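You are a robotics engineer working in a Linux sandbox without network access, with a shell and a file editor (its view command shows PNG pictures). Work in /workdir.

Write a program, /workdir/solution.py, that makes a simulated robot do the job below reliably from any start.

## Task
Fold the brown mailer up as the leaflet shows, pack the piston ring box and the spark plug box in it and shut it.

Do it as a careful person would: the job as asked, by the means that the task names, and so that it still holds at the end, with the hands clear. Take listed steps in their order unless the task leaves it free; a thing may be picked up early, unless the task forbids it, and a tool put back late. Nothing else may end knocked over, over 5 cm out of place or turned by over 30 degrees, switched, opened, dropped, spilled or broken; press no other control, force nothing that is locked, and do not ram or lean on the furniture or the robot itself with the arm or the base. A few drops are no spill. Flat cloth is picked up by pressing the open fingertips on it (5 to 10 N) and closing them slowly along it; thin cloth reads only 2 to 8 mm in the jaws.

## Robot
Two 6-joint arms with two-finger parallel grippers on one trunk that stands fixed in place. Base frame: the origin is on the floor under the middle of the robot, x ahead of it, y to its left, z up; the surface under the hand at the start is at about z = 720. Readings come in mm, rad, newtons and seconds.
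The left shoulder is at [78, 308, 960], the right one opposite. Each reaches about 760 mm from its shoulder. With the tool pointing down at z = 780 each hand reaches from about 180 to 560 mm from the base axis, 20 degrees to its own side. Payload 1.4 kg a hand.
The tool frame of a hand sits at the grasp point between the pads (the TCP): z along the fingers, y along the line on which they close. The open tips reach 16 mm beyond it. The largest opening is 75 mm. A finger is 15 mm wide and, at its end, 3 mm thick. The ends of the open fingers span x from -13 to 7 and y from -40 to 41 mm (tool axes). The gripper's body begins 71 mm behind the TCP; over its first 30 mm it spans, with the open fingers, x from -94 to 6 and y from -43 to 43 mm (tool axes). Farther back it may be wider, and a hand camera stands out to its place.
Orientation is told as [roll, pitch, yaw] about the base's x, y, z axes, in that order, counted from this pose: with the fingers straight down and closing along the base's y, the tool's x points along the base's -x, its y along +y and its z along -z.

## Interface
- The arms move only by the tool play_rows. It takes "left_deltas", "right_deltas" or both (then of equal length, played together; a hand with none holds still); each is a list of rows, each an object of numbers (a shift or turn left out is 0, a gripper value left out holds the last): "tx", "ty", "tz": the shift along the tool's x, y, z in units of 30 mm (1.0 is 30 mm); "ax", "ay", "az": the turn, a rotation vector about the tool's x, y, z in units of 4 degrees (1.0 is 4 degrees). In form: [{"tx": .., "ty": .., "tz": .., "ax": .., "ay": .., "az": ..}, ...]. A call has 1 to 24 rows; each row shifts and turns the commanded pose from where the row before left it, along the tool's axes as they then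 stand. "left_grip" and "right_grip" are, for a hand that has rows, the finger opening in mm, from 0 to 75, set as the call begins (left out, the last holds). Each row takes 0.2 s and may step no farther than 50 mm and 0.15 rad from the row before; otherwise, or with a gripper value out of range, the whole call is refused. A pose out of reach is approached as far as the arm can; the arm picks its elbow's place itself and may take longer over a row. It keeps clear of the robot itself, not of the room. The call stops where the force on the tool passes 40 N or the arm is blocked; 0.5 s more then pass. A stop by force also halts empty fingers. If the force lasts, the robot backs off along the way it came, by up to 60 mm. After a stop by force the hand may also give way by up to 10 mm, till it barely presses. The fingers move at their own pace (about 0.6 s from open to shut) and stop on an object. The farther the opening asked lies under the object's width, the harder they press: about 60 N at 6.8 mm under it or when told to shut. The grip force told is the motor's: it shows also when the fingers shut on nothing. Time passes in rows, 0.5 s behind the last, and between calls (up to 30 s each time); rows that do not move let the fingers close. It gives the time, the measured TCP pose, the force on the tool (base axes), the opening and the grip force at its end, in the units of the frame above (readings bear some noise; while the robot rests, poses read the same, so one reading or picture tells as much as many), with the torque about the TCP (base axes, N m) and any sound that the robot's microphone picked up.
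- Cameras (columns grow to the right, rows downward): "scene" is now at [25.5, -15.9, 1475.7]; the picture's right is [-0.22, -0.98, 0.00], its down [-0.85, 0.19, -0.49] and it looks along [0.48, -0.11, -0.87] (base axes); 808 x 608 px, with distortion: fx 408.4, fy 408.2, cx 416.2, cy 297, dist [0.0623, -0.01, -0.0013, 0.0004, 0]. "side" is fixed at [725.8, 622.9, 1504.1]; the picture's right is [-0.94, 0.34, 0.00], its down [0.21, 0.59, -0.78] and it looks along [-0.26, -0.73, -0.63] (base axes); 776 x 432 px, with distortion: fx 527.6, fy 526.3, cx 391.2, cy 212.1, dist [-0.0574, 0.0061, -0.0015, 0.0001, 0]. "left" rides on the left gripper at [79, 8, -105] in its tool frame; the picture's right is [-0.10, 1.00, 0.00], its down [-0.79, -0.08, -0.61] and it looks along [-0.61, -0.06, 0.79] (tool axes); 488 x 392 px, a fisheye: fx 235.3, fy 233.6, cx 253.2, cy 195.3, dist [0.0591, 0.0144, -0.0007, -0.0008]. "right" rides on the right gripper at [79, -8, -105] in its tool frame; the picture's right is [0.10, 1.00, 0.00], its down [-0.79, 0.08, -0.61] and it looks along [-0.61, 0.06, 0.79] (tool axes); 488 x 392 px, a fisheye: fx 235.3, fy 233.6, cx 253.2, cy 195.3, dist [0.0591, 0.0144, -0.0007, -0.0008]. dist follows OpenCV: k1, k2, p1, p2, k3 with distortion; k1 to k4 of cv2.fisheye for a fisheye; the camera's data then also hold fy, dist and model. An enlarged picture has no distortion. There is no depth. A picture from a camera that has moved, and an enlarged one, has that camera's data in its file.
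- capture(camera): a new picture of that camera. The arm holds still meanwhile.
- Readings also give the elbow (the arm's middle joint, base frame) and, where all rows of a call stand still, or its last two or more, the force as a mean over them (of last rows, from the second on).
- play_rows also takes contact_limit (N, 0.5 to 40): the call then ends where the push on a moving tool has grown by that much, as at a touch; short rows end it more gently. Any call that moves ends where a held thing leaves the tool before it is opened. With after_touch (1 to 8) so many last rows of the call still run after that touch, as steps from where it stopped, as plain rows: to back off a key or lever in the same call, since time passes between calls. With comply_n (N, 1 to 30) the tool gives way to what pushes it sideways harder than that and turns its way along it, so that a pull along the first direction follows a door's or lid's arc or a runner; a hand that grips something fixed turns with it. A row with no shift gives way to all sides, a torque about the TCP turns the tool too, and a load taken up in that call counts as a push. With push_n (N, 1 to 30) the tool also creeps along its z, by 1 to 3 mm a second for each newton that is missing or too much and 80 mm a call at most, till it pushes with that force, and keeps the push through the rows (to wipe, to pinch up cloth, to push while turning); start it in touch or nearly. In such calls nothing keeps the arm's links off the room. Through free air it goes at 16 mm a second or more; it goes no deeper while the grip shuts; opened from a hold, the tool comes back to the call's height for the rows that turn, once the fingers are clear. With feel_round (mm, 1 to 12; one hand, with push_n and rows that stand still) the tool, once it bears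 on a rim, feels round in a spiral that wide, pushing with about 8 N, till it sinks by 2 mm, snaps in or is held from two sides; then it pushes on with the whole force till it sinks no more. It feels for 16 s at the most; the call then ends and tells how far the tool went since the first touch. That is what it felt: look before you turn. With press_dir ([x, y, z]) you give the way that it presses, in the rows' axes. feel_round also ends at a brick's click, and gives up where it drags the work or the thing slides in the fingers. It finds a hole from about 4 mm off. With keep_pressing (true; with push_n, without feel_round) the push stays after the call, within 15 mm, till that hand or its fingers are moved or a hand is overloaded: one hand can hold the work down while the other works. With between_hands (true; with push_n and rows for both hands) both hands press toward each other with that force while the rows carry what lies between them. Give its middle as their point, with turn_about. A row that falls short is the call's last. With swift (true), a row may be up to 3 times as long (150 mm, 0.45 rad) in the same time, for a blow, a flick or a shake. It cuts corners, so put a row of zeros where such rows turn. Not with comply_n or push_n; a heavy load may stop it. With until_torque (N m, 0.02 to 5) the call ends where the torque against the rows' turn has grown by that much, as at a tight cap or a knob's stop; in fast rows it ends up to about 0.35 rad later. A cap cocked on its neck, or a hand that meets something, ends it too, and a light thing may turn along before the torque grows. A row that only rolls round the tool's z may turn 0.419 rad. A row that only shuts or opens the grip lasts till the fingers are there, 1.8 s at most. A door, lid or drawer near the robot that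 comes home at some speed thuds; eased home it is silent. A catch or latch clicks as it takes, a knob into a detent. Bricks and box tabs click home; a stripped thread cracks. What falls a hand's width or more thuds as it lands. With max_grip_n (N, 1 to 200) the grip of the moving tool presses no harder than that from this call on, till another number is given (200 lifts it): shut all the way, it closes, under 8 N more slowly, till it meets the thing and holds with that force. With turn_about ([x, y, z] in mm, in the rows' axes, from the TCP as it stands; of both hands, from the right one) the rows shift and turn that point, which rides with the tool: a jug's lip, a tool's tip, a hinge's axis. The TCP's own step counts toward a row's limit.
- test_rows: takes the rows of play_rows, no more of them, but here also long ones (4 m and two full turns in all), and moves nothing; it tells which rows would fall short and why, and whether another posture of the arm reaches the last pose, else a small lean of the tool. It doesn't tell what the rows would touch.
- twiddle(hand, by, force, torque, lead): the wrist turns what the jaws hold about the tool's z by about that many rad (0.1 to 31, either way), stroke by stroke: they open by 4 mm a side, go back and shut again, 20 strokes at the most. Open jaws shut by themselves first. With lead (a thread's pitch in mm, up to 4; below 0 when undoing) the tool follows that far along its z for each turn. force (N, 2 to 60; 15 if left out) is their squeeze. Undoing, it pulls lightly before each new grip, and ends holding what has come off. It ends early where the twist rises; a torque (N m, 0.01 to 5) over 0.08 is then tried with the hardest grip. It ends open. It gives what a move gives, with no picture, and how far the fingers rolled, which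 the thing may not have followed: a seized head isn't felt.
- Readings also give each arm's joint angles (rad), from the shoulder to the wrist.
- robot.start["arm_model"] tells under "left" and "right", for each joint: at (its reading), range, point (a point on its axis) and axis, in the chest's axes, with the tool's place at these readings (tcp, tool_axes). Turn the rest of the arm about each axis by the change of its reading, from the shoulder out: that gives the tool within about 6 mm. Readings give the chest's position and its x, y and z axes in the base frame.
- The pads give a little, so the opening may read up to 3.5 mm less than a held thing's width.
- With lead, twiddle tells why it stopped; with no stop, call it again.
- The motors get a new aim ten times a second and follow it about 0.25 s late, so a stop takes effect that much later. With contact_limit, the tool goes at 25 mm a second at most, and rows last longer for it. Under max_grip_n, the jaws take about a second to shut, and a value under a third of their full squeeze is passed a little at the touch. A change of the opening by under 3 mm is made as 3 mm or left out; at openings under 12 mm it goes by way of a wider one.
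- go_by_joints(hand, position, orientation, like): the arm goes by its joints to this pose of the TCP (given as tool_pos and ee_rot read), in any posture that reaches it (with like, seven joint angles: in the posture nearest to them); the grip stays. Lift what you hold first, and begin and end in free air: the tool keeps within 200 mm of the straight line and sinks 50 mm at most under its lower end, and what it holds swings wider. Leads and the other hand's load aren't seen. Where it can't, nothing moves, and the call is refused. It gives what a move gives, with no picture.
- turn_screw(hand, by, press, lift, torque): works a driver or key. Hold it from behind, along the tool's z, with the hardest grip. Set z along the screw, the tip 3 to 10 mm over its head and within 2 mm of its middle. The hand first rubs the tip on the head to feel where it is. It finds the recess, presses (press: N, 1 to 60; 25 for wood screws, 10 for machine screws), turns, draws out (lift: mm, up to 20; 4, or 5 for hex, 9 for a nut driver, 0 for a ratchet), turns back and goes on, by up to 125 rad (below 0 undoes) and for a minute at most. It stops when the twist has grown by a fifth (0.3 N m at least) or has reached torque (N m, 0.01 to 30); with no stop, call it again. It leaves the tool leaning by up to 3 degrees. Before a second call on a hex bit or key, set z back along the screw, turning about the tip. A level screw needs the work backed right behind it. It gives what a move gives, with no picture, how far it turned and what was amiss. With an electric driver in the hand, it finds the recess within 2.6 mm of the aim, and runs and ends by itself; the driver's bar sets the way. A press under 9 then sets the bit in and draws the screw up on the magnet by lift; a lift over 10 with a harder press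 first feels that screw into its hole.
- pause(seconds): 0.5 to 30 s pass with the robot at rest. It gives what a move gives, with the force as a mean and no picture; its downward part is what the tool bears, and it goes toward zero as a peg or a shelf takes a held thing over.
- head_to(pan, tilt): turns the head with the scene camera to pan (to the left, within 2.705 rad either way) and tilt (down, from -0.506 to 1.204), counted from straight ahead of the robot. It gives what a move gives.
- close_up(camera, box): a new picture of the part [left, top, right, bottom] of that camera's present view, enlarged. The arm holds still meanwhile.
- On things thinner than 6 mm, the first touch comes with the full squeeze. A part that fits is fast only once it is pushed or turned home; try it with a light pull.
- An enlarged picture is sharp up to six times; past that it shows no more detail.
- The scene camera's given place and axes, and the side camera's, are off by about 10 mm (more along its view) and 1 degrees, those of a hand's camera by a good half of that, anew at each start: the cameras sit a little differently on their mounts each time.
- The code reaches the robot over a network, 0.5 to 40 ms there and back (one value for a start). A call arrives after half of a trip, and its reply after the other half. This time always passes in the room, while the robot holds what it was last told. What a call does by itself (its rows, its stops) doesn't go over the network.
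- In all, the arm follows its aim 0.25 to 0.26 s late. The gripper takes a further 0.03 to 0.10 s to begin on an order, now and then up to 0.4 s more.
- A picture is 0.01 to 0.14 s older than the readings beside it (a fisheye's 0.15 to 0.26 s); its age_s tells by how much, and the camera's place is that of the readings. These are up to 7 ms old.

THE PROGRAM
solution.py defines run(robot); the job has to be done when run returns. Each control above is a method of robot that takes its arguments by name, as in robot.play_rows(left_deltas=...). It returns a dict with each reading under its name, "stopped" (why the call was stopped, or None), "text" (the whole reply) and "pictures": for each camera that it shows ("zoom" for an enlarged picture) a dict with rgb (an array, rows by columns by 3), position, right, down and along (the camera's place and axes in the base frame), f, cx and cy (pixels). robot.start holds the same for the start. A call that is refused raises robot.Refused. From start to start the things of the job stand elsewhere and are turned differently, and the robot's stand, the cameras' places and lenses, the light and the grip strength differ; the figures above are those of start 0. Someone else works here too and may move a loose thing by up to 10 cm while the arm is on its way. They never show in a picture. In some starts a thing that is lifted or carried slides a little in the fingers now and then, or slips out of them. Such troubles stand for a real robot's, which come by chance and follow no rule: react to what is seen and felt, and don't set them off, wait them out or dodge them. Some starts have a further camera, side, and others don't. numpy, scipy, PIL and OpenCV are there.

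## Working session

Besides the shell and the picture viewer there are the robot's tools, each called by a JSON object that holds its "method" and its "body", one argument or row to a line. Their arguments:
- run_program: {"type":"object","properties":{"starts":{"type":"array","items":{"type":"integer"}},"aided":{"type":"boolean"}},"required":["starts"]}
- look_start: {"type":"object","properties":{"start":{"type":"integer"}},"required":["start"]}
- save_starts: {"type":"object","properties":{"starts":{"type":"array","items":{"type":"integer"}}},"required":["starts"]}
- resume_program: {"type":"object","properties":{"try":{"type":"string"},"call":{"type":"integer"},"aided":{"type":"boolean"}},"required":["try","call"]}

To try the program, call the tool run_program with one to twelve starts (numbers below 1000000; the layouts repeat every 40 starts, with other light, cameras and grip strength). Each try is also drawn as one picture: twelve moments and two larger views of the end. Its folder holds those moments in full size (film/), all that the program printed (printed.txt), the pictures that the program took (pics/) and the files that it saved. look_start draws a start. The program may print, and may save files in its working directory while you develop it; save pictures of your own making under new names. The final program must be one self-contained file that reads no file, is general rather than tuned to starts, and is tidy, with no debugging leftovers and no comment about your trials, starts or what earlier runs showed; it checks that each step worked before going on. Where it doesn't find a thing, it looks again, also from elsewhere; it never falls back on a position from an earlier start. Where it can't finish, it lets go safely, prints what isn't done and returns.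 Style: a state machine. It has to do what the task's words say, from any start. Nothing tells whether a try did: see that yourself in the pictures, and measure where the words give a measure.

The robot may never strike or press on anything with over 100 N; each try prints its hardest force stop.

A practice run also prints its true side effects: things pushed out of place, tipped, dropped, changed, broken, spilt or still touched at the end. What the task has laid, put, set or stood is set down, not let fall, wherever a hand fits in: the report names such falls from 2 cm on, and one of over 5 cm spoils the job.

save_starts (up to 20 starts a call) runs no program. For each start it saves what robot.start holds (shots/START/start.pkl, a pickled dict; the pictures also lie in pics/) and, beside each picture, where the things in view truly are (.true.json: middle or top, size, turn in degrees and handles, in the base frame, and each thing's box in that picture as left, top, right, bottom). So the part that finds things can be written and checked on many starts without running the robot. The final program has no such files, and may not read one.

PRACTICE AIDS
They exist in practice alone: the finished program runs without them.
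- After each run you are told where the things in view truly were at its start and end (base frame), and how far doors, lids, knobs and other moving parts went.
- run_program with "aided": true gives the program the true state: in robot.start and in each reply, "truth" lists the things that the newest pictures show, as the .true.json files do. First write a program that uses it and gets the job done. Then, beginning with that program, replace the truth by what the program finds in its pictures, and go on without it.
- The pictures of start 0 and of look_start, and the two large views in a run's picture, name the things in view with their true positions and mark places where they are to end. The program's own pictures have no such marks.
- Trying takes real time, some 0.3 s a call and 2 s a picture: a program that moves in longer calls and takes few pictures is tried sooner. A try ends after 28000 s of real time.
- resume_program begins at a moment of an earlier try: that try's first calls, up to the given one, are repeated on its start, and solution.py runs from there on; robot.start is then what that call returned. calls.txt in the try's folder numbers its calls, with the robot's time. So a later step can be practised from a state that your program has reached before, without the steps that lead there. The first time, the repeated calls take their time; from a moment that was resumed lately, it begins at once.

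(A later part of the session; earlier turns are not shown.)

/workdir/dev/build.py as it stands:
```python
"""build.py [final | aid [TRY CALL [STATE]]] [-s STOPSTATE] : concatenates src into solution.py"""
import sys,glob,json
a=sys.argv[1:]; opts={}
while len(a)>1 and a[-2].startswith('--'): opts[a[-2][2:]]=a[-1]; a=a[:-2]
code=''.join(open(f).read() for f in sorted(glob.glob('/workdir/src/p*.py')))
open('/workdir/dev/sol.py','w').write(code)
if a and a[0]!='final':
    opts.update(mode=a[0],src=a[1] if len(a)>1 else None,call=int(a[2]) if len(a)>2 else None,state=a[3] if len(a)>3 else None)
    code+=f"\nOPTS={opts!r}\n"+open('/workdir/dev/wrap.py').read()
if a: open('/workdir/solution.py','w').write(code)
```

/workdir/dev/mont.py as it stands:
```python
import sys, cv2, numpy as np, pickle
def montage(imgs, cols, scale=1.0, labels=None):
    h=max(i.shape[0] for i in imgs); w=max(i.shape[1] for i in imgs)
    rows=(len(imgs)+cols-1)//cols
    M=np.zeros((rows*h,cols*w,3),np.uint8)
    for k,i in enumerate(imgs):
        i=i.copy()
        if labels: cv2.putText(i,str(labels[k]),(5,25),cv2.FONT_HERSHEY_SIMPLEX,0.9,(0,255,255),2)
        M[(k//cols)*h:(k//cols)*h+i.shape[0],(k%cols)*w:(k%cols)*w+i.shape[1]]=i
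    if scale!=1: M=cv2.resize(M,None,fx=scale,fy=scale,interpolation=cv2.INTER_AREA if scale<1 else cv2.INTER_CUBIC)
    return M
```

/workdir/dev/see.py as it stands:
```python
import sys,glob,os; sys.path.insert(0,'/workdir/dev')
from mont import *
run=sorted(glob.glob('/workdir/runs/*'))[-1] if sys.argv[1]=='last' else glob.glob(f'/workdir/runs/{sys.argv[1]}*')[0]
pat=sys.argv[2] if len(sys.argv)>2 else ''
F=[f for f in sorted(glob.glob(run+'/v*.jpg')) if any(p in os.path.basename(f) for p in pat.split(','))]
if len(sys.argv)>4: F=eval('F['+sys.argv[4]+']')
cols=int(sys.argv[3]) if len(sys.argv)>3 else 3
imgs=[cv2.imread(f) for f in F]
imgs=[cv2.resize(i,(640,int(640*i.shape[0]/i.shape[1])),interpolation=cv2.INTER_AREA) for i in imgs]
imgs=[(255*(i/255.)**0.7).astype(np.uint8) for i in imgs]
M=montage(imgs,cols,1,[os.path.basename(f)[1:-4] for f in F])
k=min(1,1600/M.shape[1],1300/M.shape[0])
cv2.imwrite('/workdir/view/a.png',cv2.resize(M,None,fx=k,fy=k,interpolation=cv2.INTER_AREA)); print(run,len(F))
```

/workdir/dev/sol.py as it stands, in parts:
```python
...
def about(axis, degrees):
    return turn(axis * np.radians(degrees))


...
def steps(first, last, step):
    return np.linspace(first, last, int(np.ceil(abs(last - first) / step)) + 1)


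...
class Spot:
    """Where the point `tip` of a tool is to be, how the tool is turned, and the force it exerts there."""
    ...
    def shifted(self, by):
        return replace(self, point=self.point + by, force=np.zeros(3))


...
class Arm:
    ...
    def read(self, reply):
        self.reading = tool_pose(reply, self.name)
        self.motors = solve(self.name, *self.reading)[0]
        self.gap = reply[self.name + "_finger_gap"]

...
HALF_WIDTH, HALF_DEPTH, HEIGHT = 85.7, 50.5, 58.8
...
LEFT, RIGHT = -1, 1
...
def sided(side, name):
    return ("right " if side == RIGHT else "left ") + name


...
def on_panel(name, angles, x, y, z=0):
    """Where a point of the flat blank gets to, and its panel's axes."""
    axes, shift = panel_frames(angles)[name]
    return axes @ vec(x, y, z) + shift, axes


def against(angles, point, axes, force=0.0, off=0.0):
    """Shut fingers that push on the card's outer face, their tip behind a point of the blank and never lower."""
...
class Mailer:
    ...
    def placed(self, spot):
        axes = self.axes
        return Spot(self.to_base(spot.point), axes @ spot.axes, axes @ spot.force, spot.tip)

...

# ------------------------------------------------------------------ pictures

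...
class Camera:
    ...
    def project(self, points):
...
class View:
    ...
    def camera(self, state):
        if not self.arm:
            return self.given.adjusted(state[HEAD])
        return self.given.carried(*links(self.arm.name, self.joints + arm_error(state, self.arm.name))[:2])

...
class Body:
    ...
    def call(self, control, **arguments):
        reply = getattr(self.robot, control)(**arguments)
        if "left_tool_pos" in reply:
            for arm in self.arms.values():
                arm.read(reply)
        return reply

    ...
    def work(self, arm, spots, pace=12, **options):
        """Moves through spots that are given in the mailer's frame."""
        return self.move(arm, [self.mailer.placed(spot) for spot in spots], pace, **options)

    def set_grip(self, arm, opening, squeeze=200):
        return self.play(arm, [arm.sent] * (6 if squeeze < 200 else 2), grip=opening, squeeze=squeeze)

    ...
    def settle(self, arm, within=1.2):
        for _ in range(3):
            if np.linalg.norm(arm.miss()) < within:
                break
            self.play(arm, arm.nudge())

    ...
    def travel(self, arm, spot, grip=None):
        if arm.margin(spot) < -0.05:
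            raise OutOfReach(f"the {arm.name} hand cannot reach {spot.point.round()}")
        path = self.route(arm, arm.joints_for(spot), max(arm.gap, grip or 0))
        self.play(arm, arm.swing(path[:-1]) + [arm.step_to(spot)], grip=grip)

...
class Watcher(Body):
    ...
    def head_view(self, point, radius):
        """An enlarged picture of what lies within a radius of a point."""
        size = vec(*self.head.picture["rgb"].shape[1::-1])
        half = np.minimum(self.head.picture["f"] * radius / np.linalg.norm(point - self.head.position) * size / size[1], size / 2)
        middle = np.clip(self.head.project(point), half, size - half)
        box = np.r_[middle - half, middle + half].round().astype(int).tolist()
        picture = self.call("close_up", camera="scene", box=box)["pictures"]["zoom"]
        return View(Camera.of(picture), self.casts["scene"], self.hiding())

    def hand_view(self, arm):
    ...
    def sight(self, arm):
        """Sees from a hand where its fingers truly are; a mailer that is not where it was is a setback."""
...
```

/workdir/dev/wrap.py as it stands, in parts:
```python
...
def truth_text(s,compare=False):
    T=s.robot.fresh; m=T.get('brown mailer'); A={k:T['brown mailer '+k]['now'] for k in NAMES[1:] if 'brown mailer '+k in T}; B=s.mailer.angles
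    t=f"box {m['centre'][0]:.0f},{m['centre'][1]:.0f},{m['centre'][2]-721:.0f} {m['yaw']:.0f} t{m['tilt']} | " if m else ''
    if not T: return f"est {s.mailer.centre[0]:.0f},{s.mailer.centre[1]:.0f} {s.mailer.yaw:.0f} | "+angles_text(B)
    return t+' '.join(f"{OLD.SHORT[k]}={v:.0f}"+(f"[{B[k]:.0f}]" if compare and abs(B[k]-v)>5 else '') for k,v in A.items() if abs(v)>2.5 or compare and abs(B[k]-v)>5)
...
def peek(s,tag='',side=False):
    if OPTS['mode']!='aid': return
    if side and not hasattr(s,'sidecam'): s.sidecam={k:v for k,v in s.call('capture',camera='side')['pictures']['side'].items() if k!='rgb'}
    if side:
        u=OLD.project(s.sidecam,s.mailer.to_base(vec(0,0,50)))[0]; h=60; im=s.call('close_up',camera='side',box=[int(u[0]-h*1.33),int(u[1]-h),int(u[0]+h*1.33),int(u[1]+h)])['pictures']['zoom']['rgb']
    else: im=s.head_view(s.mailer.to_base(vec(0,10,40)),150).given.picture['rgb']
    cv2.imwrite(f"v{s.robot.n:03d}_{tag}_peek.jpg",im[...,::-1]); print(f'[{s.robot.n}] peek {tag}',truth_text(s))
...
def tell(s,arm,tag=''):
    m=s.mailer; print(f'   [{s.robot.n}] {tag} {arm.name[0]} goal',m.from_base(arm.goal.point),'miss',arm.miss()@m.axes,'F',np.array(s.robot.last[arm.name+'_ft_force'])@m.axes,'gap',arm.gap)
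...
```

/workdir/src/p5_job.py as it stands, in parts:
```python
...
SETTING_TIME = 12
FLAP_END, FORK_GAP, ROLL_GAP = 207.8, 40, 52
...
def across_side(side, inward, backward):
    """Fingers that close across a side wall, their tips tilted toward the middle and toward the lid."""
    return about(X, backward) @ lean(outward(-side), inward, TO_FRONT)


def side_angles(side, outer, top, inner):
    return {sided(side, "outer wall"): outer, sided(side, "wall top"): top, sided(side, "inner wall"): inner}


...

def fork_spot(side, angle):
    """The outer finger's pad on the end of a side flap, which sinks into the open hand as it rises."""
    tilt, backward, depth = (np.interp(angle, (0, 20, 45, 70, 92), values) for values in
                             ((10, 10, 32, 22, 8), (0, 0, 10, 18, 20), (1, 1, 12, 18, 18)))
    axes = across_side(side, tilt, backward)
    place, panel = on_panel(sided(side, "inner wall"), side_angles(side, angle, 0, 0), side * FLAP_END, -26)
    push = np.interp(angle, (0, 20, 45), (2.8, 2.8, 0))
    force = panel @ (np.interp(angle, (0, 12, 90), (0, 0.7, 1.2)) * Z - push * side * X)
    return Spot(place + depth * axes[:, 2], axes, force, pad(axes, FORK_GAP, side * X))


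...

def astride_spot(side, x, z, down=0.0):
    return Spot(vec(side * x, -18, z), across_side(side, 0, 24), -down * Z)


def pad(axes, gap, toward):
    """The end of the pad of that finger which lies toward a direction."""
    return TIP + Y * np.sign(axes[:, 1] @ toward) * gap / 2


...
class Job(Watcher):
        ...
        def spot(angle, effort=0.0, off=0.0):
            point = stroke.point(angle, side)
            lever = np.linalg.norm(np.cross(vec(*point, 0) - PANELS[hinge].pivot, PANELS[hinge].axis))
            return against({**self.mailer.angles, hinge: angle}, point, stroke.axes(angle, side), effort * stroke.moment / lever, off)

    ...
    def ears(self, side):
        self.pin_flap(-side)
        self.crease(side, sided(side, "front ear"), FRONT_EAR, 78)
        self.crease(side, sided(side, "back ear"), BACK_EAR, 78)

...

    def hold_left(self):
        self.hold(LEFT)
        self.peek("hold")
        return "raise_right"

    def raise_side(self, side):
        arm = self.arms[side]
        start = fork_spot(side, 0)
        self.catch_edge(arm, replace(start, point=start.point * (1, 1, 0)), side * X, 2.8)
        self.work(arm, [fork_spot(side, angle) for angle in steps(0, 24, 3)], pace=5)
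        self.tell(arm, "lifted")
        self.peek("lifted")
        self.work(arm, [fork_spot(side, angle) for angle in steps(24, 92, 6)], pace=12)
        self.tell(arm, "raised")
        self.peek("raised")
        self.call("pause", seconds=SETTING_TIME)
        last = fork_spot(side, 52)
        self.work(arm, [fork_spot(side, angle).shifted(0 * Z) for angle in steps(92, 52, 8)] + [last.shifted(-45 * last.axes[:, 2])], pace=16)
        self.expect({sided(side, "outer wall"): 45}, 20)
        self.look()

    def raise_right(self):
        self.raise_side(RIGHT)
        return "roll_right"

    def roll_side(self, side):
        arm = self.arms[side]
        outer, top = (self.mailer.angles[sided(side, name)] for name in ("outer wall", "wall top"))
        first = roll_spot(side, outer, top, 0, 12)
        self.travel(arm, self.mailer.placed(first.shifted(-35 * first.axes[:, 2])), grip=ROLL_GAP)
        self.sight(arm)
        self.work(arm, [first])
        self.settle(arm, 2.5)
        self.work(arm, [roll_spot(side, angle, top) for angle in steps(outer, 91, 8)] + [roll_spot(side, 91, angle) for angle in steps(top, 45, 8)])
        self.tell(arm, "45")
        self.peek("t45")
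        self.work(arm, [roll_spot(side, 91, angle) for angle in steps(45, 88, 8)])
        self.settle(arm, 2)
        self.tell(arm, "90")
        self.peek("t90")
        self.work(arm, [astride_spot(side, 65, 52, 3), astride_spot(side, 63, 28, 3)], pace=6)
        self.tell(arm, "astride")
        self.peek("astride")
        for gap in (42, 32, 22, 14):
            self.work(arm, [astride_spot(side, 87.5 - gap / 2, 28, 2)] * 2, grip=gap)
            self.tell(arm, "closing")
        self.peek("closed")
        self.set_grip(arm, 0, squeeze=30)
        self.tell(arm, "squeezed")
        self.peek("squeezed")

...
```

```bash
cd /workdir && sed -n '/^\[25[0-9]/,$p' runs/051_start5/log.txt | cut -c1-190; python3 dev/see.py 051 hold,raise,lifted 3
```

```text
[250] l n5 goal [-83. -18.  30.] ff [0. 0. 0.] miss [2.3 2.  2.3] rot [ 0.1 -0.1 -0.3] F [ 0.1 -0.3  0.6] g 39.8 | lead [ 0.4  1.   0.8 -0.7  0.5  1. ] lack [ 0.1 -0.  -0.7  0.5 -0.1 -0.2]
[251] l n1 goal [-83. -18.  30.] ff [0. 0. 0.] miss [1.4 0.3 1.3] rot [-0.2 -0.4  0.2] F [-0.5 -2.1 -0.3] g 39.8 | lead [ 0.5  1.  -0.8  0.7  0.5 -1. ] lack [-0.  -0.1 -0.3  0.4 -0.4  0.3]
[252] l n1 goal [-83. -18.  30.] ff [0. 0. 0.] miss [-0.1  0.5  1.3] rot [ 0.1 -0.1  0. ] F [-0.7 -1.7  0.9] g 39.8 | lead [ 0.5  1.  -1.1  1.  -0.5  1. ] lack [-0.1 -0.2 -0.   0.1 -0.1 -0. 
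[253] l n1 goal [-83. -18.  30.] ff [0. 0. 0.] miss [-0.9  0.  -0.9] rot [0.3 0.1 0. ] F [ 1.1  1.8 -2.1] g 39.8 | lead [ 0.5 -1.  -1.1  1.2 -0.5  1. ] lack [ 0.   0.   0.4 -0.5  0.3 -0.1]
[254] l n6 goal [-83. -18.  30.] ff [0. 0. 0.] miss [-2.2 -0.7 -3. ] rot [0.  0.2 0. ] F [-0.2  0.2 -0.6] g 2.2 | lead [ 0.5 -1.  -1.1  1.2 -0.5  1. ] lack [-0.1  0.3  0.5 -0.7  0.1 -0.2]
[255] l n4 goal [-83. -18.  30.] ff [  0.   0. -12.] miss [-3.3 -2.9 -5.2] rot [-0.7  0.6  0.2] F [ 0.7  2.8 11.7] g 2.2 | lead [ 0.4 -1.  -0.8  0.7 -0.5  1. ] lack [-0.1  0.6  0.3 -0.1  0.1
[257] r n7 goal [212.1 -26.   30. ] ff [0. 0. 0.] miss [-1.9  2.6  2.4] rot [ 0.3  0.2 -0.1] F [-0.6 -0.8  0.3] g 40.0 | lead [-0.4  1.   0.8 -0.7 -0.5  1. ] lack [ 0.1 -0.1 -0.5  0.3 -0.1  
[258] sight r 0.76 corr [-4.2  0.9  0.8]
[259] r n2 goal [212.1 -26.    7. ] ff [0. 0. 0.] miss [-1.3  3.5  1.6] rot [ 0.2 -0.1  0.2] F [-1.5 -0.3  1.7] g 40.0 | lead [-0.4  1.   0.8 -0.7 -0.5 -0.6] lack [ 0.1  0.2 -0.9  0.6  0.1 -
[260] r n1 goal [212.1 -26.    7. ] ff [0. 0. 0.] miss [-1.8  1.7  1.5] rot [ 0.6  0.  -0.1] F [-0.2 -2.5 -0.5] g 40.0 | lead [ 0.4  1.1 -0.8  0.7  0.5 -0.6] lack [ 0.3 -0.4  0.1 -0.4  0.1  
[261] r n1 goal [212.1 -26.    7. ] ff [0. 0. 0.] miss [ 1.  -3.2  0.5] rot [-0.8 -0.2  0.1] F [ 0.7  1.3 -1.2] g 40.0 | lead [ 0.7 -1.  -0.8 -0.7  0.6  1. ] lack [-0.   0.1 -0.1  0.9 -0.1 -
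[262] r n1 goal [212.1 -26.    7. ] ff [0. 0. 0.] miss [ 0.9 -1.6 -1.4] rot [-0.4  0.1 -0. ] F [ 0.8 -1.3  0.1] g 40.0 | lead [ 0.7 -1.  -0.8  0.7  0.6  1. ] lack [-0.2  0.3  0.1  0.1 -0.2 -
[263] r n3 goal [212.1 -26.    0. ] ff [ 0.  0. -4.] miss [ 0.  -2.6  1.3] rot [-0.7  0.2 -0. ] F [-1.   0.5  7.9] g 39.9 | lead [ 0.4  1.   0.1 -0.7  0.5  1. ] lack [-0.1 -0.1 -0.   0.7 -0.
[264] r n6 goal [207.6 -26.    0. ] ff [-2.8 -0.  -1. ] miss [-1.3 -0.9  2.4] rot [-0.2  0.1  0.2] F [ 3.1 -1.5  0.9] g 40.3 | lead [ 0.4  1.  -0.8 -0.2  0.5  1. ] lack [ 0.2 -0.3 -0.2  0.7 
[265] r n17 goal [196.6 -25.9  48.4] ff [-2.5 -0.  -0.2] miss [11.4  0.3 -0.6] rot [-0.5 -2.4 -0.4] F [-1.1  1.9 -1.2] g 40.0 | lead [-0.4 -1.   0.8 -0.7 -0.5 -1. ] lack [-0.7  0.3 -0.6  1.7
[267] r n15 goal [ 78.9 -19.9 106.7] ff [-1.2  0.  -0. ] miss [ 6.2 -0.  -0.3] rot [-0.2 -1.4 -0.3] F [ 2.5 -1.9 -0.3] g 40.0 | lead [ 0.4  1.  -0.8  0.7  0.5  1. ] lack [-0.2  0.1 -0.3  1.2
[270] r n11 goal [176.2 -31.8 124.3] ff [0. 0. 0.] miss [-1.5  0.2 -0. ] rot [0.2 0.1 0.1] F [-0.3 -0.1 -1.2] g 40.0 | lead [-0.4 -1.  -0.8  0.7 -0.5 -1. ] lack [ 0.3 -0.   0.1 -0.4  0.1  0.
[272] r n24 goal [-189.   -28.6   21.4] ff [0. 0. 0.] miss [-144.7 -127.6  -42.8] rot [-5.5 11.   9.5] F [7.8 1.1 5.4] g 51.9 | lead [ 0.4  1.  -0.8 -0.7 -0.5  1. ] lack [ 18.   11.3  -2.7 -
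[273] r n7 goal [-189.   -28.6   21.4] ff [0. 0. 0.] miss [-118.4 -135.3  -48.7] rot [-7.8  7.  10.4] F [14.6  5.7  6.6] g 51.9 | lead [ 0.4  1.  -0.8 -0.7 -0.5  1. ] lack [16.3  9.2 -0.9 -9
/workdir/runs/051_start5 6
```

View /workdir/view/a.png

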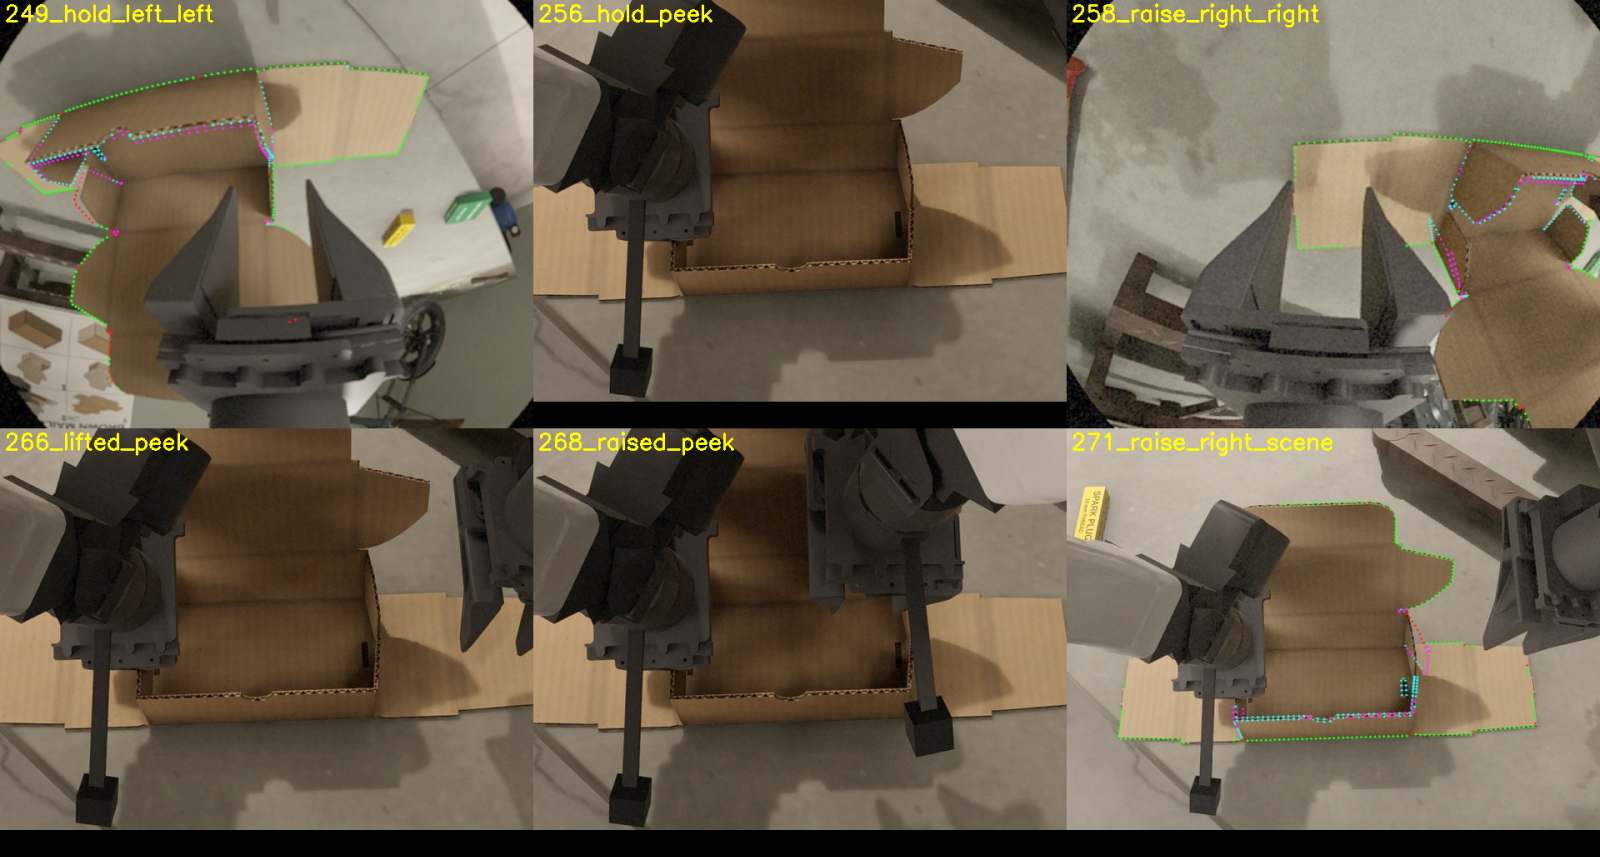

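```bash
cd /workdir && cat > dev/exp.py <<'E'
def snap(self,arm,tag,half=45):
    time.sleep(.4); v=self.hand_view(arm); c=v.camera(self.belief.state); u=c.project(arm.spot(arm.goal.tip).point)
    r=self.call('close_up',camera=arm.name,box=[int(u[0]-half*1.25),int(u[1]-half),int(u[0]+half*1.25),int(u[1]+half)])
    cv2.imwrite(f"v{self.robot.n:03d}_{tag}_snap.jpg",r['pictures']['zoom']['rgb'][...,::-1]); print(f'[{self.robot.n}] snap',tag,truth_text(self)); self.tell(arm,tag)
Job.snap=snap
def exp(self):
    side=RIGHT; arm=self.arms[side]; start=fork_spot(side,0); spot=replace(start,point=start.point*(1,1,0)); out=side*X
    landing = spot.shifted(4.5 * out)
    self.travel(arm, self.mailer.placed(landing.shifted(30 * Z)), grip=FORK_GAP)
    self.sight(arm)
    self.work(arm, [landing.shifted(7 * Z)])
    self.settle(arm)
    self.work(arm, [replace(landing, force=-4 * Z)], pace=2.5); self.snap(arm,'landed')
    self.work(arm, [replace(spot, force=-down * Z - 2.8 * out) for down in (4, 3, 2, 1)], pace=2); self.snap(arm,'pushed')
    for a in (0,1.5,3,6,12,20):
        self.work(arm,[fork_spot(side,a)],pace=3); self.snap(arm,f'a{a}')
    return 'done'
Job.exp=exp
E
export OMP_NUM_THREADS=1; python3 dev/build.py aid 051 256 exp
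```

```text
(no output)
```

{"method": "resume_program", "body": {
  "try": "051_start5",
  "call": 256,
  "aided": true
}}

```text
start 5: the program ran to its end; ended at 590 s after 29 calls; force stops 0; side effects: spares mailer left front ear is still touched; picture: runs/052_start5/film.png
truly, at the start (base frame, mm): brown mailer middle [341.0, -71.0, 721.0], turned -121.0 degrees; piston ring box middle [530.0, 145.0, 728.0], turned -90.0 degrees; brown mailer inside top [344.0, -73.0, 723.0], turned -121.0 degrees; spark plug box middle [362.0, 154.0, 730.0], turned 167.0 degrees; brown mailer right back ear middle [353.0, -201.0, 721.0], turned to 0.0 degrees (shut 90.0, open 0.0); brown mailer right lid wing middle [426.0, -236.0, 721.0], turned to 0.0 degrees (shut 90.0, open 0.0); brown mailer back wall middle [409.0, -113.0, 721.0], turned to -0.0 degrees (shut 90.0, open 0.0); brown mailer lid middle [476.0, -154.0, 721.0], turned to -0.0 degrees (shut 90.0, open 0.0); brown mailer right outer wall middle [280.0, -170.0, 721.0], turned to -0.0 degrees (shut 90.0, open 0.0); brown mailer right wall top middle [263.0, -198.0, 721.0], turned to -0.0 degrees (shut 90.0, open 0.0); brown mailer right inner wall middle [247.0, -225.0, 721.0], turned to -0.0 degrees (shut 90.0, open 0.0); brown mailer tuck flap middle [540.0, -193.0, 721.0], turned to -0.0 degrees (shut 90.0, open 0.0); lapping stick middle [350.0, -370.0, 729.0], turned -127.0 degrees; brown mailer left inner wall middle [435.0, 83.0, 721.0], turned to -0.0 degrees (shut 90.0, open 0.0); brown mailer left lid wing middle [526.0, -72.0, 721.0], turned to 0.0 degrees (shut 90.0, open 0.0); brown mailer left back ear middle [462.0, -23.0, 721.0], turned to 0.0 degrees (shut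 90.0, open 0.0)
truly, at the end (base frame, mm): brown mailer middle [395.0, 21.0, 722.0], turned -91.0 degrees; piston ring box middle [573.0, 386.0, 728.0], turned 9.0 degrees; brown mailer inside top [399.0, 21.0, 723.0], turned -91.0 degrees; spark plug box middle [625.0, 284.0, 730.0], turned 177.0 degrees; brown mailer left front ear middle [366.0, 104.0, 751.0], turned to 90.0 degrees (shut 90.0, open 0.0); brown mailer left back ear middle [429.0, 104.0, 752.0], turned to 86.0 degrees (shut 90.0, open 0.0); brown mailer left outer wall middle [397.0, 136.0, 722.0], turned to 0.2 degrees (shut 90.0, open 0.0); brown mailer right inner wall middle [391.0, -159.0, 722.0], turned to -0.2 degrees (shut 90.0, open 0.0); brown mailer right wall top middle [391.0, -127.0, 722.0], turned to -0.3 degrees (shut 90.0, open 0.0); brown mailer left wall top middle [398.0, 169.0, 722.0], turned to -0.2 degrees (shut 90.0, open 0.0); brown mailer right outer wall middle [392.0, -95.0, 722.0], turned to -0.1 degrees (shut 90.0, open 0.0); brown mailer front wall middle [342.0, 22.0, 751.0], turned to 85.3 degrees (shut 90.0, open 0.0); brown mailer right front ear middle [362.0, -63.0, 752.0], turned to 83.4 degrees (shut 90.0, open 0.0); brown mailer left lid wing middle [460.0, 116.0, 829.0], turned to 0.0 degrees (shut 90.0, open 0.0); brown mailer right back ear middle [425.0, -65.0, 753.0], turned to 82.0 degrees (shut 90.0, open 0.0); brown mailer left inner wall middle [399.0, 201.0, 722.0], turned to 0.2 degrees (shut 90.0, open 0.0)
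truly, parts that move: brown mailer right back ear turns from 90 (shut) to 0 (open) degrees: 0 at the start, 0 to 82 on the way, 82 at the end; brown mailer right lid wing turns from 90 (shut) to 0 (open) degrees: 0 at the start, 0 to 0.1 on the way, 0.1 at the end; brown mailer back wall turns from 90 (shut) to 0 (open) degrees: -0 at the start, -0 to 92.8 on the way, 82.7 at the end; brown mailer lid turns from 90 (shut) to 0 (open) degrees: -0 at the start, -0 to 8.3 on the way, 1.3 at the end; brown mailer right outer wall turns from 90 (shut) to 0 (open) degrees: -0 at the start, -0.1 to 7.8 on the way, -0.1 at the end; brown mailer right wall top turns from 90 (shut) to 0 (open) degrees: -0 at the start, -0.3 to 6.5 on the way, -0.3 at the end; brown mailer right inner wall turns from 90 (shut) to 0 (open) degrees: -0 at the start, -0.2 to 5.9 on the way, -0.2 at the end; brown mailer tuck flap turns from 90 (shut) to 0 (open) degrees: -0 at the start, -0 to 0.2 on the way, 0.2 at the end
== [256] exp
[264] snap landed box 396,20,1 -91 t0 | F=84 B=83 lfe=90 lbe=86 rfe=83
   [264] landed r goal [212.1 -26.    0. ] miss [-0.2 -4.7  1.2] F [ 1.5 -0.4  6. ] gap 39.9
[267] snap pushed box 396,20,1 -91 t0 | F=85 B=83 lfe=90 lbe=86 rfe=83
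   [267] pushed r goal [207.6 -26.    0. ] miss [-2.9 -3.9  2.1] F [2.4 0.  1.2] gap 40.3
[270] snap a0 box 395,20,1 -91 t0 | F=85 B=83 lfe=90 lbe=86 rfe=83
   [270] a0 r goal [207.6 -26.    0.4] miss [-2.9 -2.8  2.6] F [ 3.6 -1.1 -0.4] gap 40.2
[273] snap a1.5 box 395,20,1 -91 t0 | F=85 B=83 lfe=90 lbe=86 rfe=83
   [273] a1.5 r goal [207.6 -26.    3.6] miss [-2.3 -2.   0.3] F [ 3.6  1.  -1.7] gap 40.3
[276] snap a3 box 395,20,1 -91 t0 | F=85 B=83 lfe=90 lbe=86 rfe=83 ro=3
   [276] a3 r goal [207.5 -26.    6.8] miss [-2.6 -1.9  1. ] F [ 2.8  0.6 -0.7] gap 40.3
[279] snap a6 box 395,21,1 -91 t0 | F=85 B=83 lfe=90 lbe=86 rfe=83 ro=5 rt=4 ri=4
   [279] a6 r goal [207.  -26.   13.2] miss [-1.7 -2.5 -0.8] F [ 2.6  3.  -1.7] gap 40.3
[282] snap a12 box 395,21,1 -91 t0 | F=85 B=83 lfe=90 lbe=86 rfe=83 ro=8 rt=6 ri=6
   [282] a12 r goal [205.  -26.   25.8] miss [-1.2 -2.6  0.7] F [ 3.2 -0.1 -0.5] gap 40.2
[285] snap a20 box 395,21,1 -91 t0 | F=85 lfe=90 lbe=86 rfe=83 rbe=82
   [285] a20 r goal [200.3 -26.   42.2] miss [ 9.6 -1.7 -1.5] F [ 0.7  0.3 -0.8] gap 40.0
```

```bash
cd /workdir && python3 dev/see.py last snap 4
```

```text
/workdir/runs/052_start5 8
```

View /workdir/view/a.png

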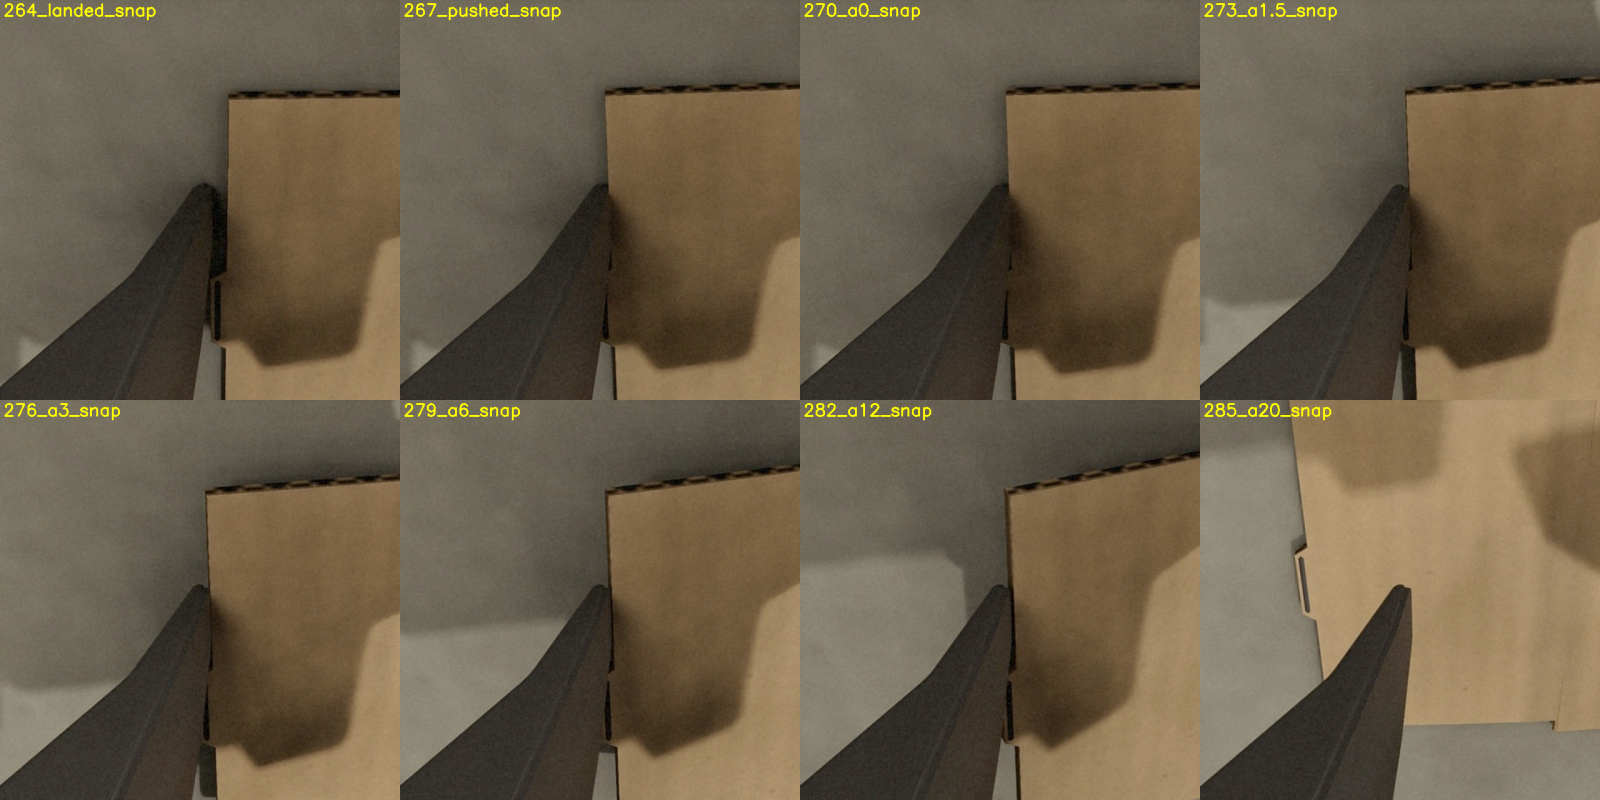

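```bash
cd /workdir
python3 - <<'E'
p='src/p5_job.py'; s=open(p).read()
old=s[s.index("def fork_spot("):s.index("def astride_spot")]
new='''def shovel_spot(side, angle):
    """The shut fingers under a side flap, whose end lies on them."""
    tilt, backward, force = (np.interp(angle, (15, 45, 70, 92), values) for values in
                             ((50, 42, 30, 14), (8, 14, 20, 24), (0.3, 1, 1.2, 1.2)))
    axes = across_side(side, tilt, backward)
    place, panel = on_panel(sided(side, "inner wall"), side_angles(side, angle, 0, 0), side * FLAP_END, -24)
    return Spot(place, axes, force * panel[:, 2], pad(axes, 14, -side * X) - 22 * Z)


def roll_spot(side, top):
    """The inner finger of the open hand behind the inner wall, to push it over the ears."""
    axes = across_side(side, np.interp(top, (0, 45, 90), (14, 8, 0)), 24)
    spot = against(side_angles(side, 91, top, 0), (side * 189, -18), axes, np.interp(top, (0, 25), (1.2, 2.8)))
    return replace(spot, tip=pad(axes, ROLL_GAP, -side * X))


def tipped(spot, side, angle):
    """A spot that goes with the mailer as this is tipped up on the edge of one side."""
    turned, edge = about(side * Y, angle), side * HALF_WIDTH * X
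    return replace(spot, point=edge + turned @ (spot.point - edge), axes=turned @ spot.axes)


'''
s=s.replace(old,new)
old=s[s.index("    def raise_side(self"):s.index("        self.work(arm, [roll_spot(side, 91, angle) for angle in steps(45, 88, 8)])")]
new='''    def raise_side(self, side):
        arm, holder = self.arms[side], self.arms[-side]
        under = shovel_spot(side, 15).shifted(0 * Z)
        self.travel(arm, self.mailer.placed(under.shifted(45 * side * X + 25 * Z)), grip=0)
        self.sight(arm)
        self.work(arm, [under.shifted(40 * side * X)])
        self.work(holder, [tipped(astride_spot(-side, 83, 30, 3), -side, angle) for angle in (0, 3, 6, 9, 11)])
        self.peek("tipped")
        self.work(arm, [under])
        self.work(holder, [tipped(astride_spot(-side, 83, 30, 3), -side, angle) for angle in (8, 4, 0)] + [astride_spot(-side, 83, 30, 14)])
        self.peek("under")
        self.work(arm, [shovel_spot(side, angle) for angle in steps(15, 92, 6)], pace=12)
        self.tell(arm, "raised")
        self.call("pause", seconds=SETTING_TIME)
        self.peek("raised")

    def raise_right(self):
        self.raise_side(RIGHT)
        return "roll_right"

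    def roll_side(self, side):
        arm = self.arms[side]
        self.work(arm, [roll_spot(side, angle) for angle in steps(0, 45, 8)], grip=ROLL_GAP)
        self.tell(arm, "45")
        self.peek("t45")
'''
s=s.replace(old,new).replace("roll_spot(side, 91, angle)","roll_spot(side, angle)")
open(p,'w').write(s)
E
export OMP_NUM_THREADS=1; python3 dev/build.py aid 051 256 raise_right && python3 dev/dry.py
```

```text
== raise_right
== roll_right
dry ok 15 calls 0.2 s
```

{"method": "resume_program", "body": {
  "try": "051_start5",
  "call": 256,
  "aided": true
}}

```text
start 5: the program ran to its end; ended at 612 s after 28 calls; force stops 0; side effects: spares mailer left front ear is still touched; spares mailer right inner is still touched; picture: runs/053_start5/film.png
truly, at the start (base frame, mm): brown mailer middle [341.0, -71.0, 721.0], turned -121.0 degrees; piston ring box middle [530.0, 145.0, 728.0], turned -90.0 degrees; brown mailer inside top [344.0, -73.0, 723.0], turned -121.0 degrees; spark plug box middle [362.0, 154.0, 730.0], turned 167.0 degrees; brown mailer right back ear middle [353.0, -201.0, 721.0], turned to 0.0 degrees (shut 90.0, open 0.0); brown mailer right lid wing middle [426.0, -236.0, 721.0], turned to 0.0 degrees (shut 90.0, open 0.0); brown mailer back wall middle [409.0, -113.0, 721.0], turned to -0.0 degrees (shut 90.0, open 0.0); brown mailer lid middle [476.0, -154.0, 721.0], turned to -0.0 degrees (shut 90.0, open 0.0); brown mailer right outer wall middle [280.0, -170.0, 721.0], turned to -0.0 degrees (shut 90.0, open 0.0); brown mailer right wall top middle [263.0, -198.0, 721.0], turned to -0.0 degrees (shut 90.0, open 0.0); brown mailer right inner wall middle [247.0, -225.0, 721.0], turned to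 -0.0 degrees (shut 90.0, open 0.0); brown mailer tuck flap middle [540.0, -193.0, 721.0], turned to -0.0 degrees (shut 90.0, open 0.0); lapping stick middle [350.0, -370.0, 729.0], turned -127.0 degrees; brown mailer left inner wall middle [435.0, 83.0, 721.0], turned to -0.0 degrees (shut 90.0, open 0.0); brown mailer left lid wing middle [526.0, -72.0, 721.0], turned to 0.0 degrees (shut 90.0, open 0.0); brown mailer left back ear middle [462.0, -23.0, 721.0], turned to 0.0 degrees (shut 90.0, open 0.0)
truly, at the end (base frame, mm): brown mailer middle [396.0, 20.0, 721.0], turned -91.0 degrees; piston ring box middle [573.0, 386.0, 728.0], turned 9.0 degrees; brown mailer inside top [400.0, 20.0, 723.0], turned -91.0 degrees; spark plug box middle [625.0, 284.0, 730.0], turned 177.0 degrees; brown mailer left front ear middle [370.0, 103.0, 748.0], turned to 89.4 degrees (shut 90.0, open 0.0); brown mailer right wall top middle [395.0, -63.0, 781.0], turned to 78.1 degrees (shut 90.0, open 0.0); brown mailer right inner wall middle [395.0, -32.0, 782.0], turned to 13.9 degrees (shut 90.0, open 0.0); brown mailer left back ear middle [430.0, 104.0, 752.0], turned to 86.0 degrees (shut 90.0, open 0.0); brown mailer right outer wall middle [395.0, -66.0, 751.0], turned to 88.6 degrees (shut 90.0, open 0.0); brown mailer right front ear middle [368.0, -62.0, 748.0], turned to 89.6 degrees (shut 90.0, open 0.0); brown mailer left outer wall middle [398.0, 136.0, 722.0], turned to 2.0 degrees (shut 90.0, open 0.0); brown mailer right back ear middle [428.0, -63.0, 752.0], turned to 89.1 degrees (shut 90.0, open 0.0); brown mailer left wall top middle [399.0, 169.0, 724.0], turned to -0.2 degrees (shut 90.0, open 0.0); brown mailer right lid wing middle [460.0, -77.0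, 828.0], turned to 0.1 degrees (shut 90.0, open 0.0); brown mailer front wall middle [347.0, 21.0, 751.0], turned to 92.9 degrees (shut 90.0, open 0.0); brown mailer left lid wing middle [463.0, 115.0, 828.0], turned to 0.0 degrees (shut 90.0, open 0.0)
truly, parts that move: brown mailer right back ear turns from 90 (shut) to 0 (open) degrees: 0 at the start, 0 to 89.7 on the way, 89.1 at the end; brown mailer right lid wing turns from 90 (shut) to 0 (open) degrees: 0 at the start, 0 to 0.1 on the way, 0.1 at the end; brown mailer back wall turns from 90 (shut) to 0 (open) degrees: -0 at the start, -0 to 82.9 on the way, 82.9 at the end; brown mailer lid turns from 90 (shut) to 0 (open) degrees: -0 at the start, -0 to 1.3 on the way, 1.3 at the end; brown mailer right outer wall turns from 90 (shut) to 0 (open) degrees: -0 at the start, -0 to 90.2 on the way, 88.6 at the end; brown mailer right wall top turns from 90 (shut) to 0 (open) degrees: -0 at the start, -0.2 to 78.1 on the way, 78.1 at the end; brown mailer right inner wall turns from 90 (shut) to 0 (open) degrees: -0 at the start, -0 to 23.6 on the way, 13.9 at the end; brown mailer tuck flap turns from 90 (shut) to 0 (open) degrees: -0 at the start, -0 to -0 on the way, -0 at the end
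== [256] raise_right
[261] peek tipped box 396,22,18 -91 t11 | F=84 B=83 lfe=91 lbe=86 lo=12
[264] peek under box 396,20,2 -91 t1 | F=92 B=83 lfe=89 lbe=86 rfe=83 ro=10 rt=6 ri=5
   [266] raised r goal [ 81.4 -24.  123.4] miss [-0.   2.   1.3] F [ 3.  -1.9  0.7] gap 0.0
[268] peek raised box 396,20,1 -91 t0 | F=93 lfe=89 lbe=86 rfe=89 rbe=89 ro=90 rt=6 ri=5
== [268] roll_right
   [269] 45 r goal [ 55.9 -18.   94.4] miss [0.5 1.  1.8] F [ 2.9 -1.3  1.1] gap 52.1
[270] peek t45 box 396,20,0 -91 t0 | F=93 lfe=89 lbe=86 rfe=90 rbe=90 ro=90 rt=36 ri=13
   [274] 90 r goal [ 40.4 -18.   65. ] miss [-1.   0.5  1.1] F [-1.4  1.7  0.2] gap 52.1
[275] peek t90 box 396,20,0 -91 t0 | F=93 lfe=89 lbe=86 rfe=90 rbe=90 ro=90 rt=71 ri=19
   [276] astride r goal [ 63. -18.  28.] miss [ -2.9   0.5 -33.2] F [ 8.3 -7.1 27.2] gap 51.5
[277] peek astride box 396,20,0 -91 t0 | F=93 lfe=89 lbe=86 rfe=90 rbe=90 ro=90 rt=70 ri=22
   [278] closing r goal [ 66.5 -18.   28. ] miss [  4.2   0.4 -31.5] F [ 2.7 -6.4 20.8] gap 42.6
   [279] closing r goal [ 71.5 -18.   28. ] miss [  6.5  -0.5 -32. ] F [ 1.  -5.9 20.1] gap 33.0
   [280] closing r goal [ 76.5 -18.   28. ] miss [  8.   -1.4 -32.6] F [ 2.4 -5.6 19.1] gap 22.8
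   [281] closing r goal [ 80.5 -18.   28. ] miss [  8.6  -2.3 -32.5] F [ 1.  -5.8 21.2] gap 14.6
[282] peek closed box 396,20,0 -91 t0 | F=93 lfe=89 lbe=86 rfe=90 rbe=89 ro=90 rt=73 ri=19
   [283] squeezed r goal [ 80.5 -18.   28. ] miss [  7.7  -4.2 -32.6] F [ 2.2 -6.3 19.9] gap 0.0
[284] peek squeezed box 396,20,0 -91 t0 | F=93 lfe=89 lbe=86 rfe=90 rbe=89 ro=89 rt=78 ri=14
```

```bash
cd /workdir && python3 dev/see.py last peek 3
```

```text
/workdir/runs/053_start5 8
```

View /workdir/view/a.png

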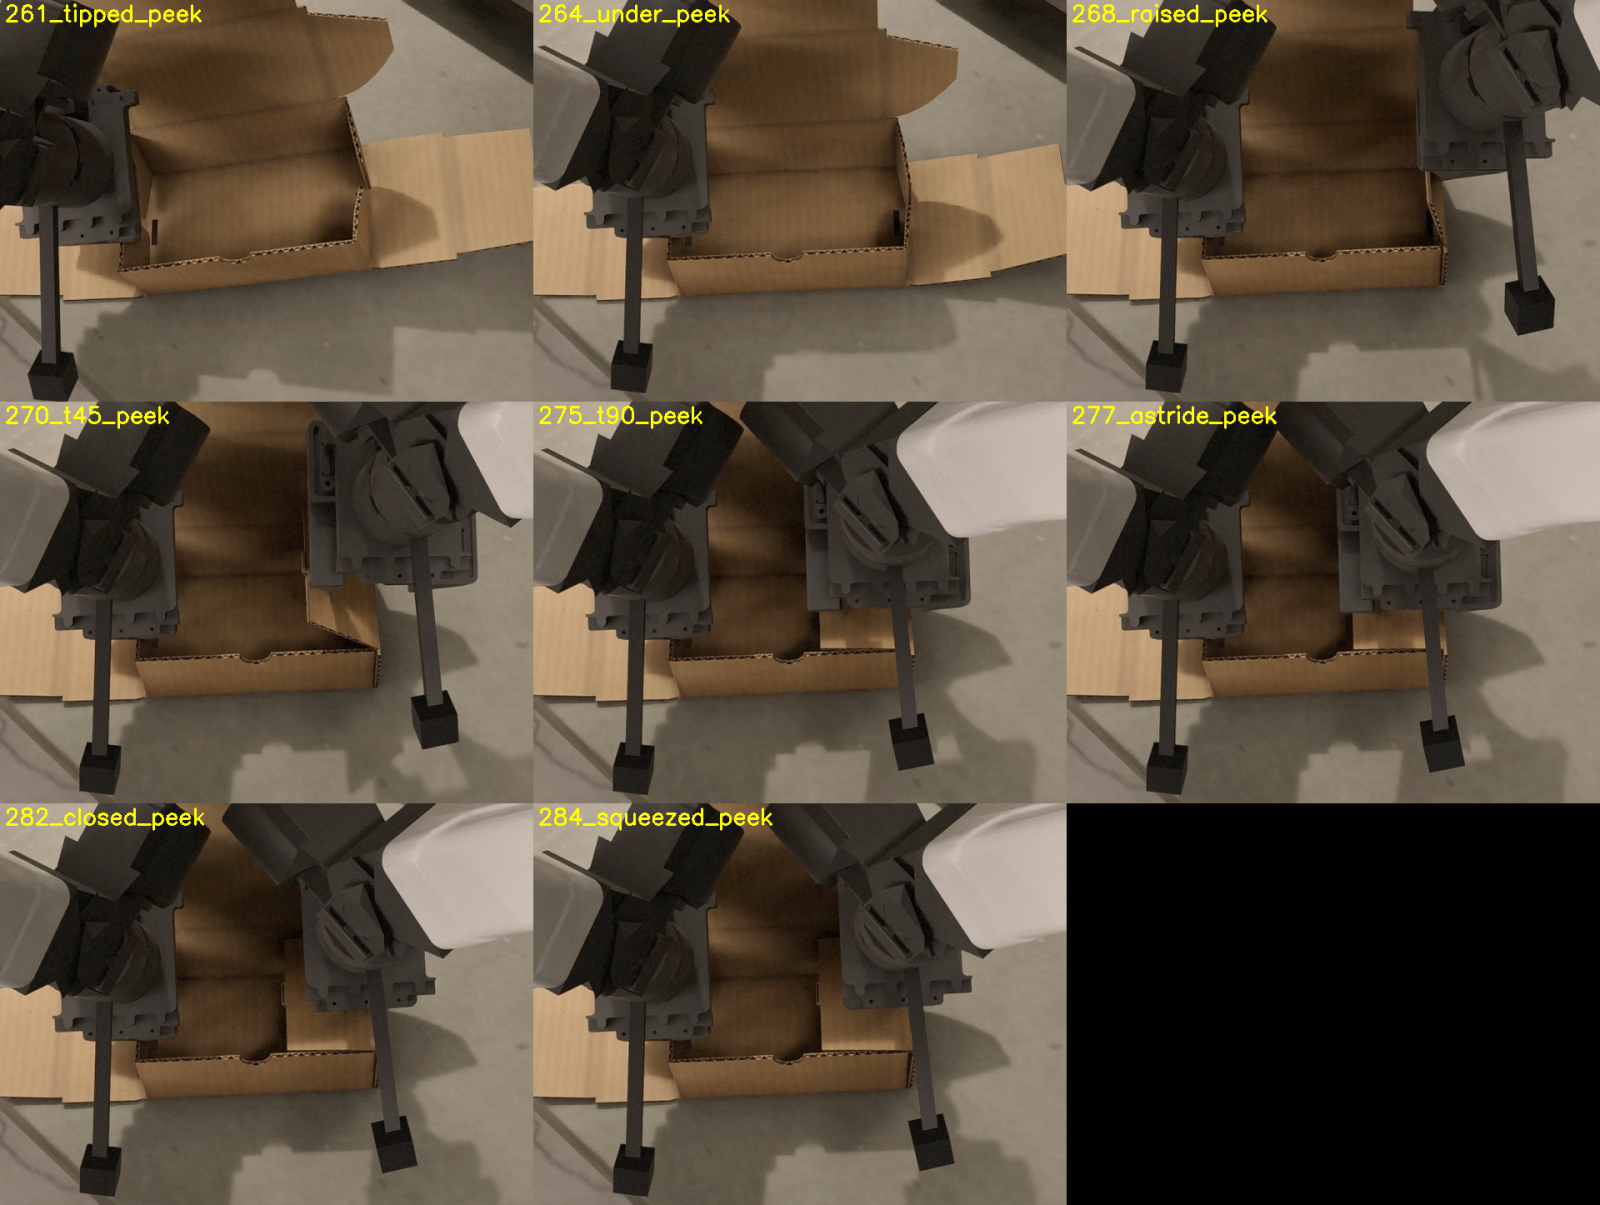

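```bash
cd /workdir && python3 - <<'E'
p='src/p5_job.py'; s=open(p).read()
old=s[s.index("        self.work(arm, [roll_spot(side, angle) for angle in steps(0, 45, 8)]"):s.index('        self.tell(arm, "astride")')]
new='''        self.work(arm, [roll_spot(side, angle) for angle in steps(0, 78, 8)], grip=ROLL_GAP)
        self.let_go()
        self.peek("t78")
        self.work(arm, [roll_spot(side, 90)])
        self.settle(arm, 2)
        self.work(arm, [astride_spot(side, 65, 52, 3), astride_spot(side, 63, 28, 3)], pace=6)
'''
s=s.replace(old,new)
s=s.replace('''    def hold_left(self):''','''    def let_go(self):
        side, self.pinning = self.pinning, None
        arm = self.arms[side]
        self.work(arm, [astride_spot(side, 83, 30)])
        self.set_grip(arm, 36)
        self.work(arm, [astride_spot(side, 85, 85)], pace=20)

    def hold_left(self):''')
open(p,'w').write(s)
E
export OMP_NUM_THREADS=1; python3 dev/build.py aid 053 268 && python3 dev/dry.py
```

```text
== roll_right
dry ok 11 calls 0.1 s
```

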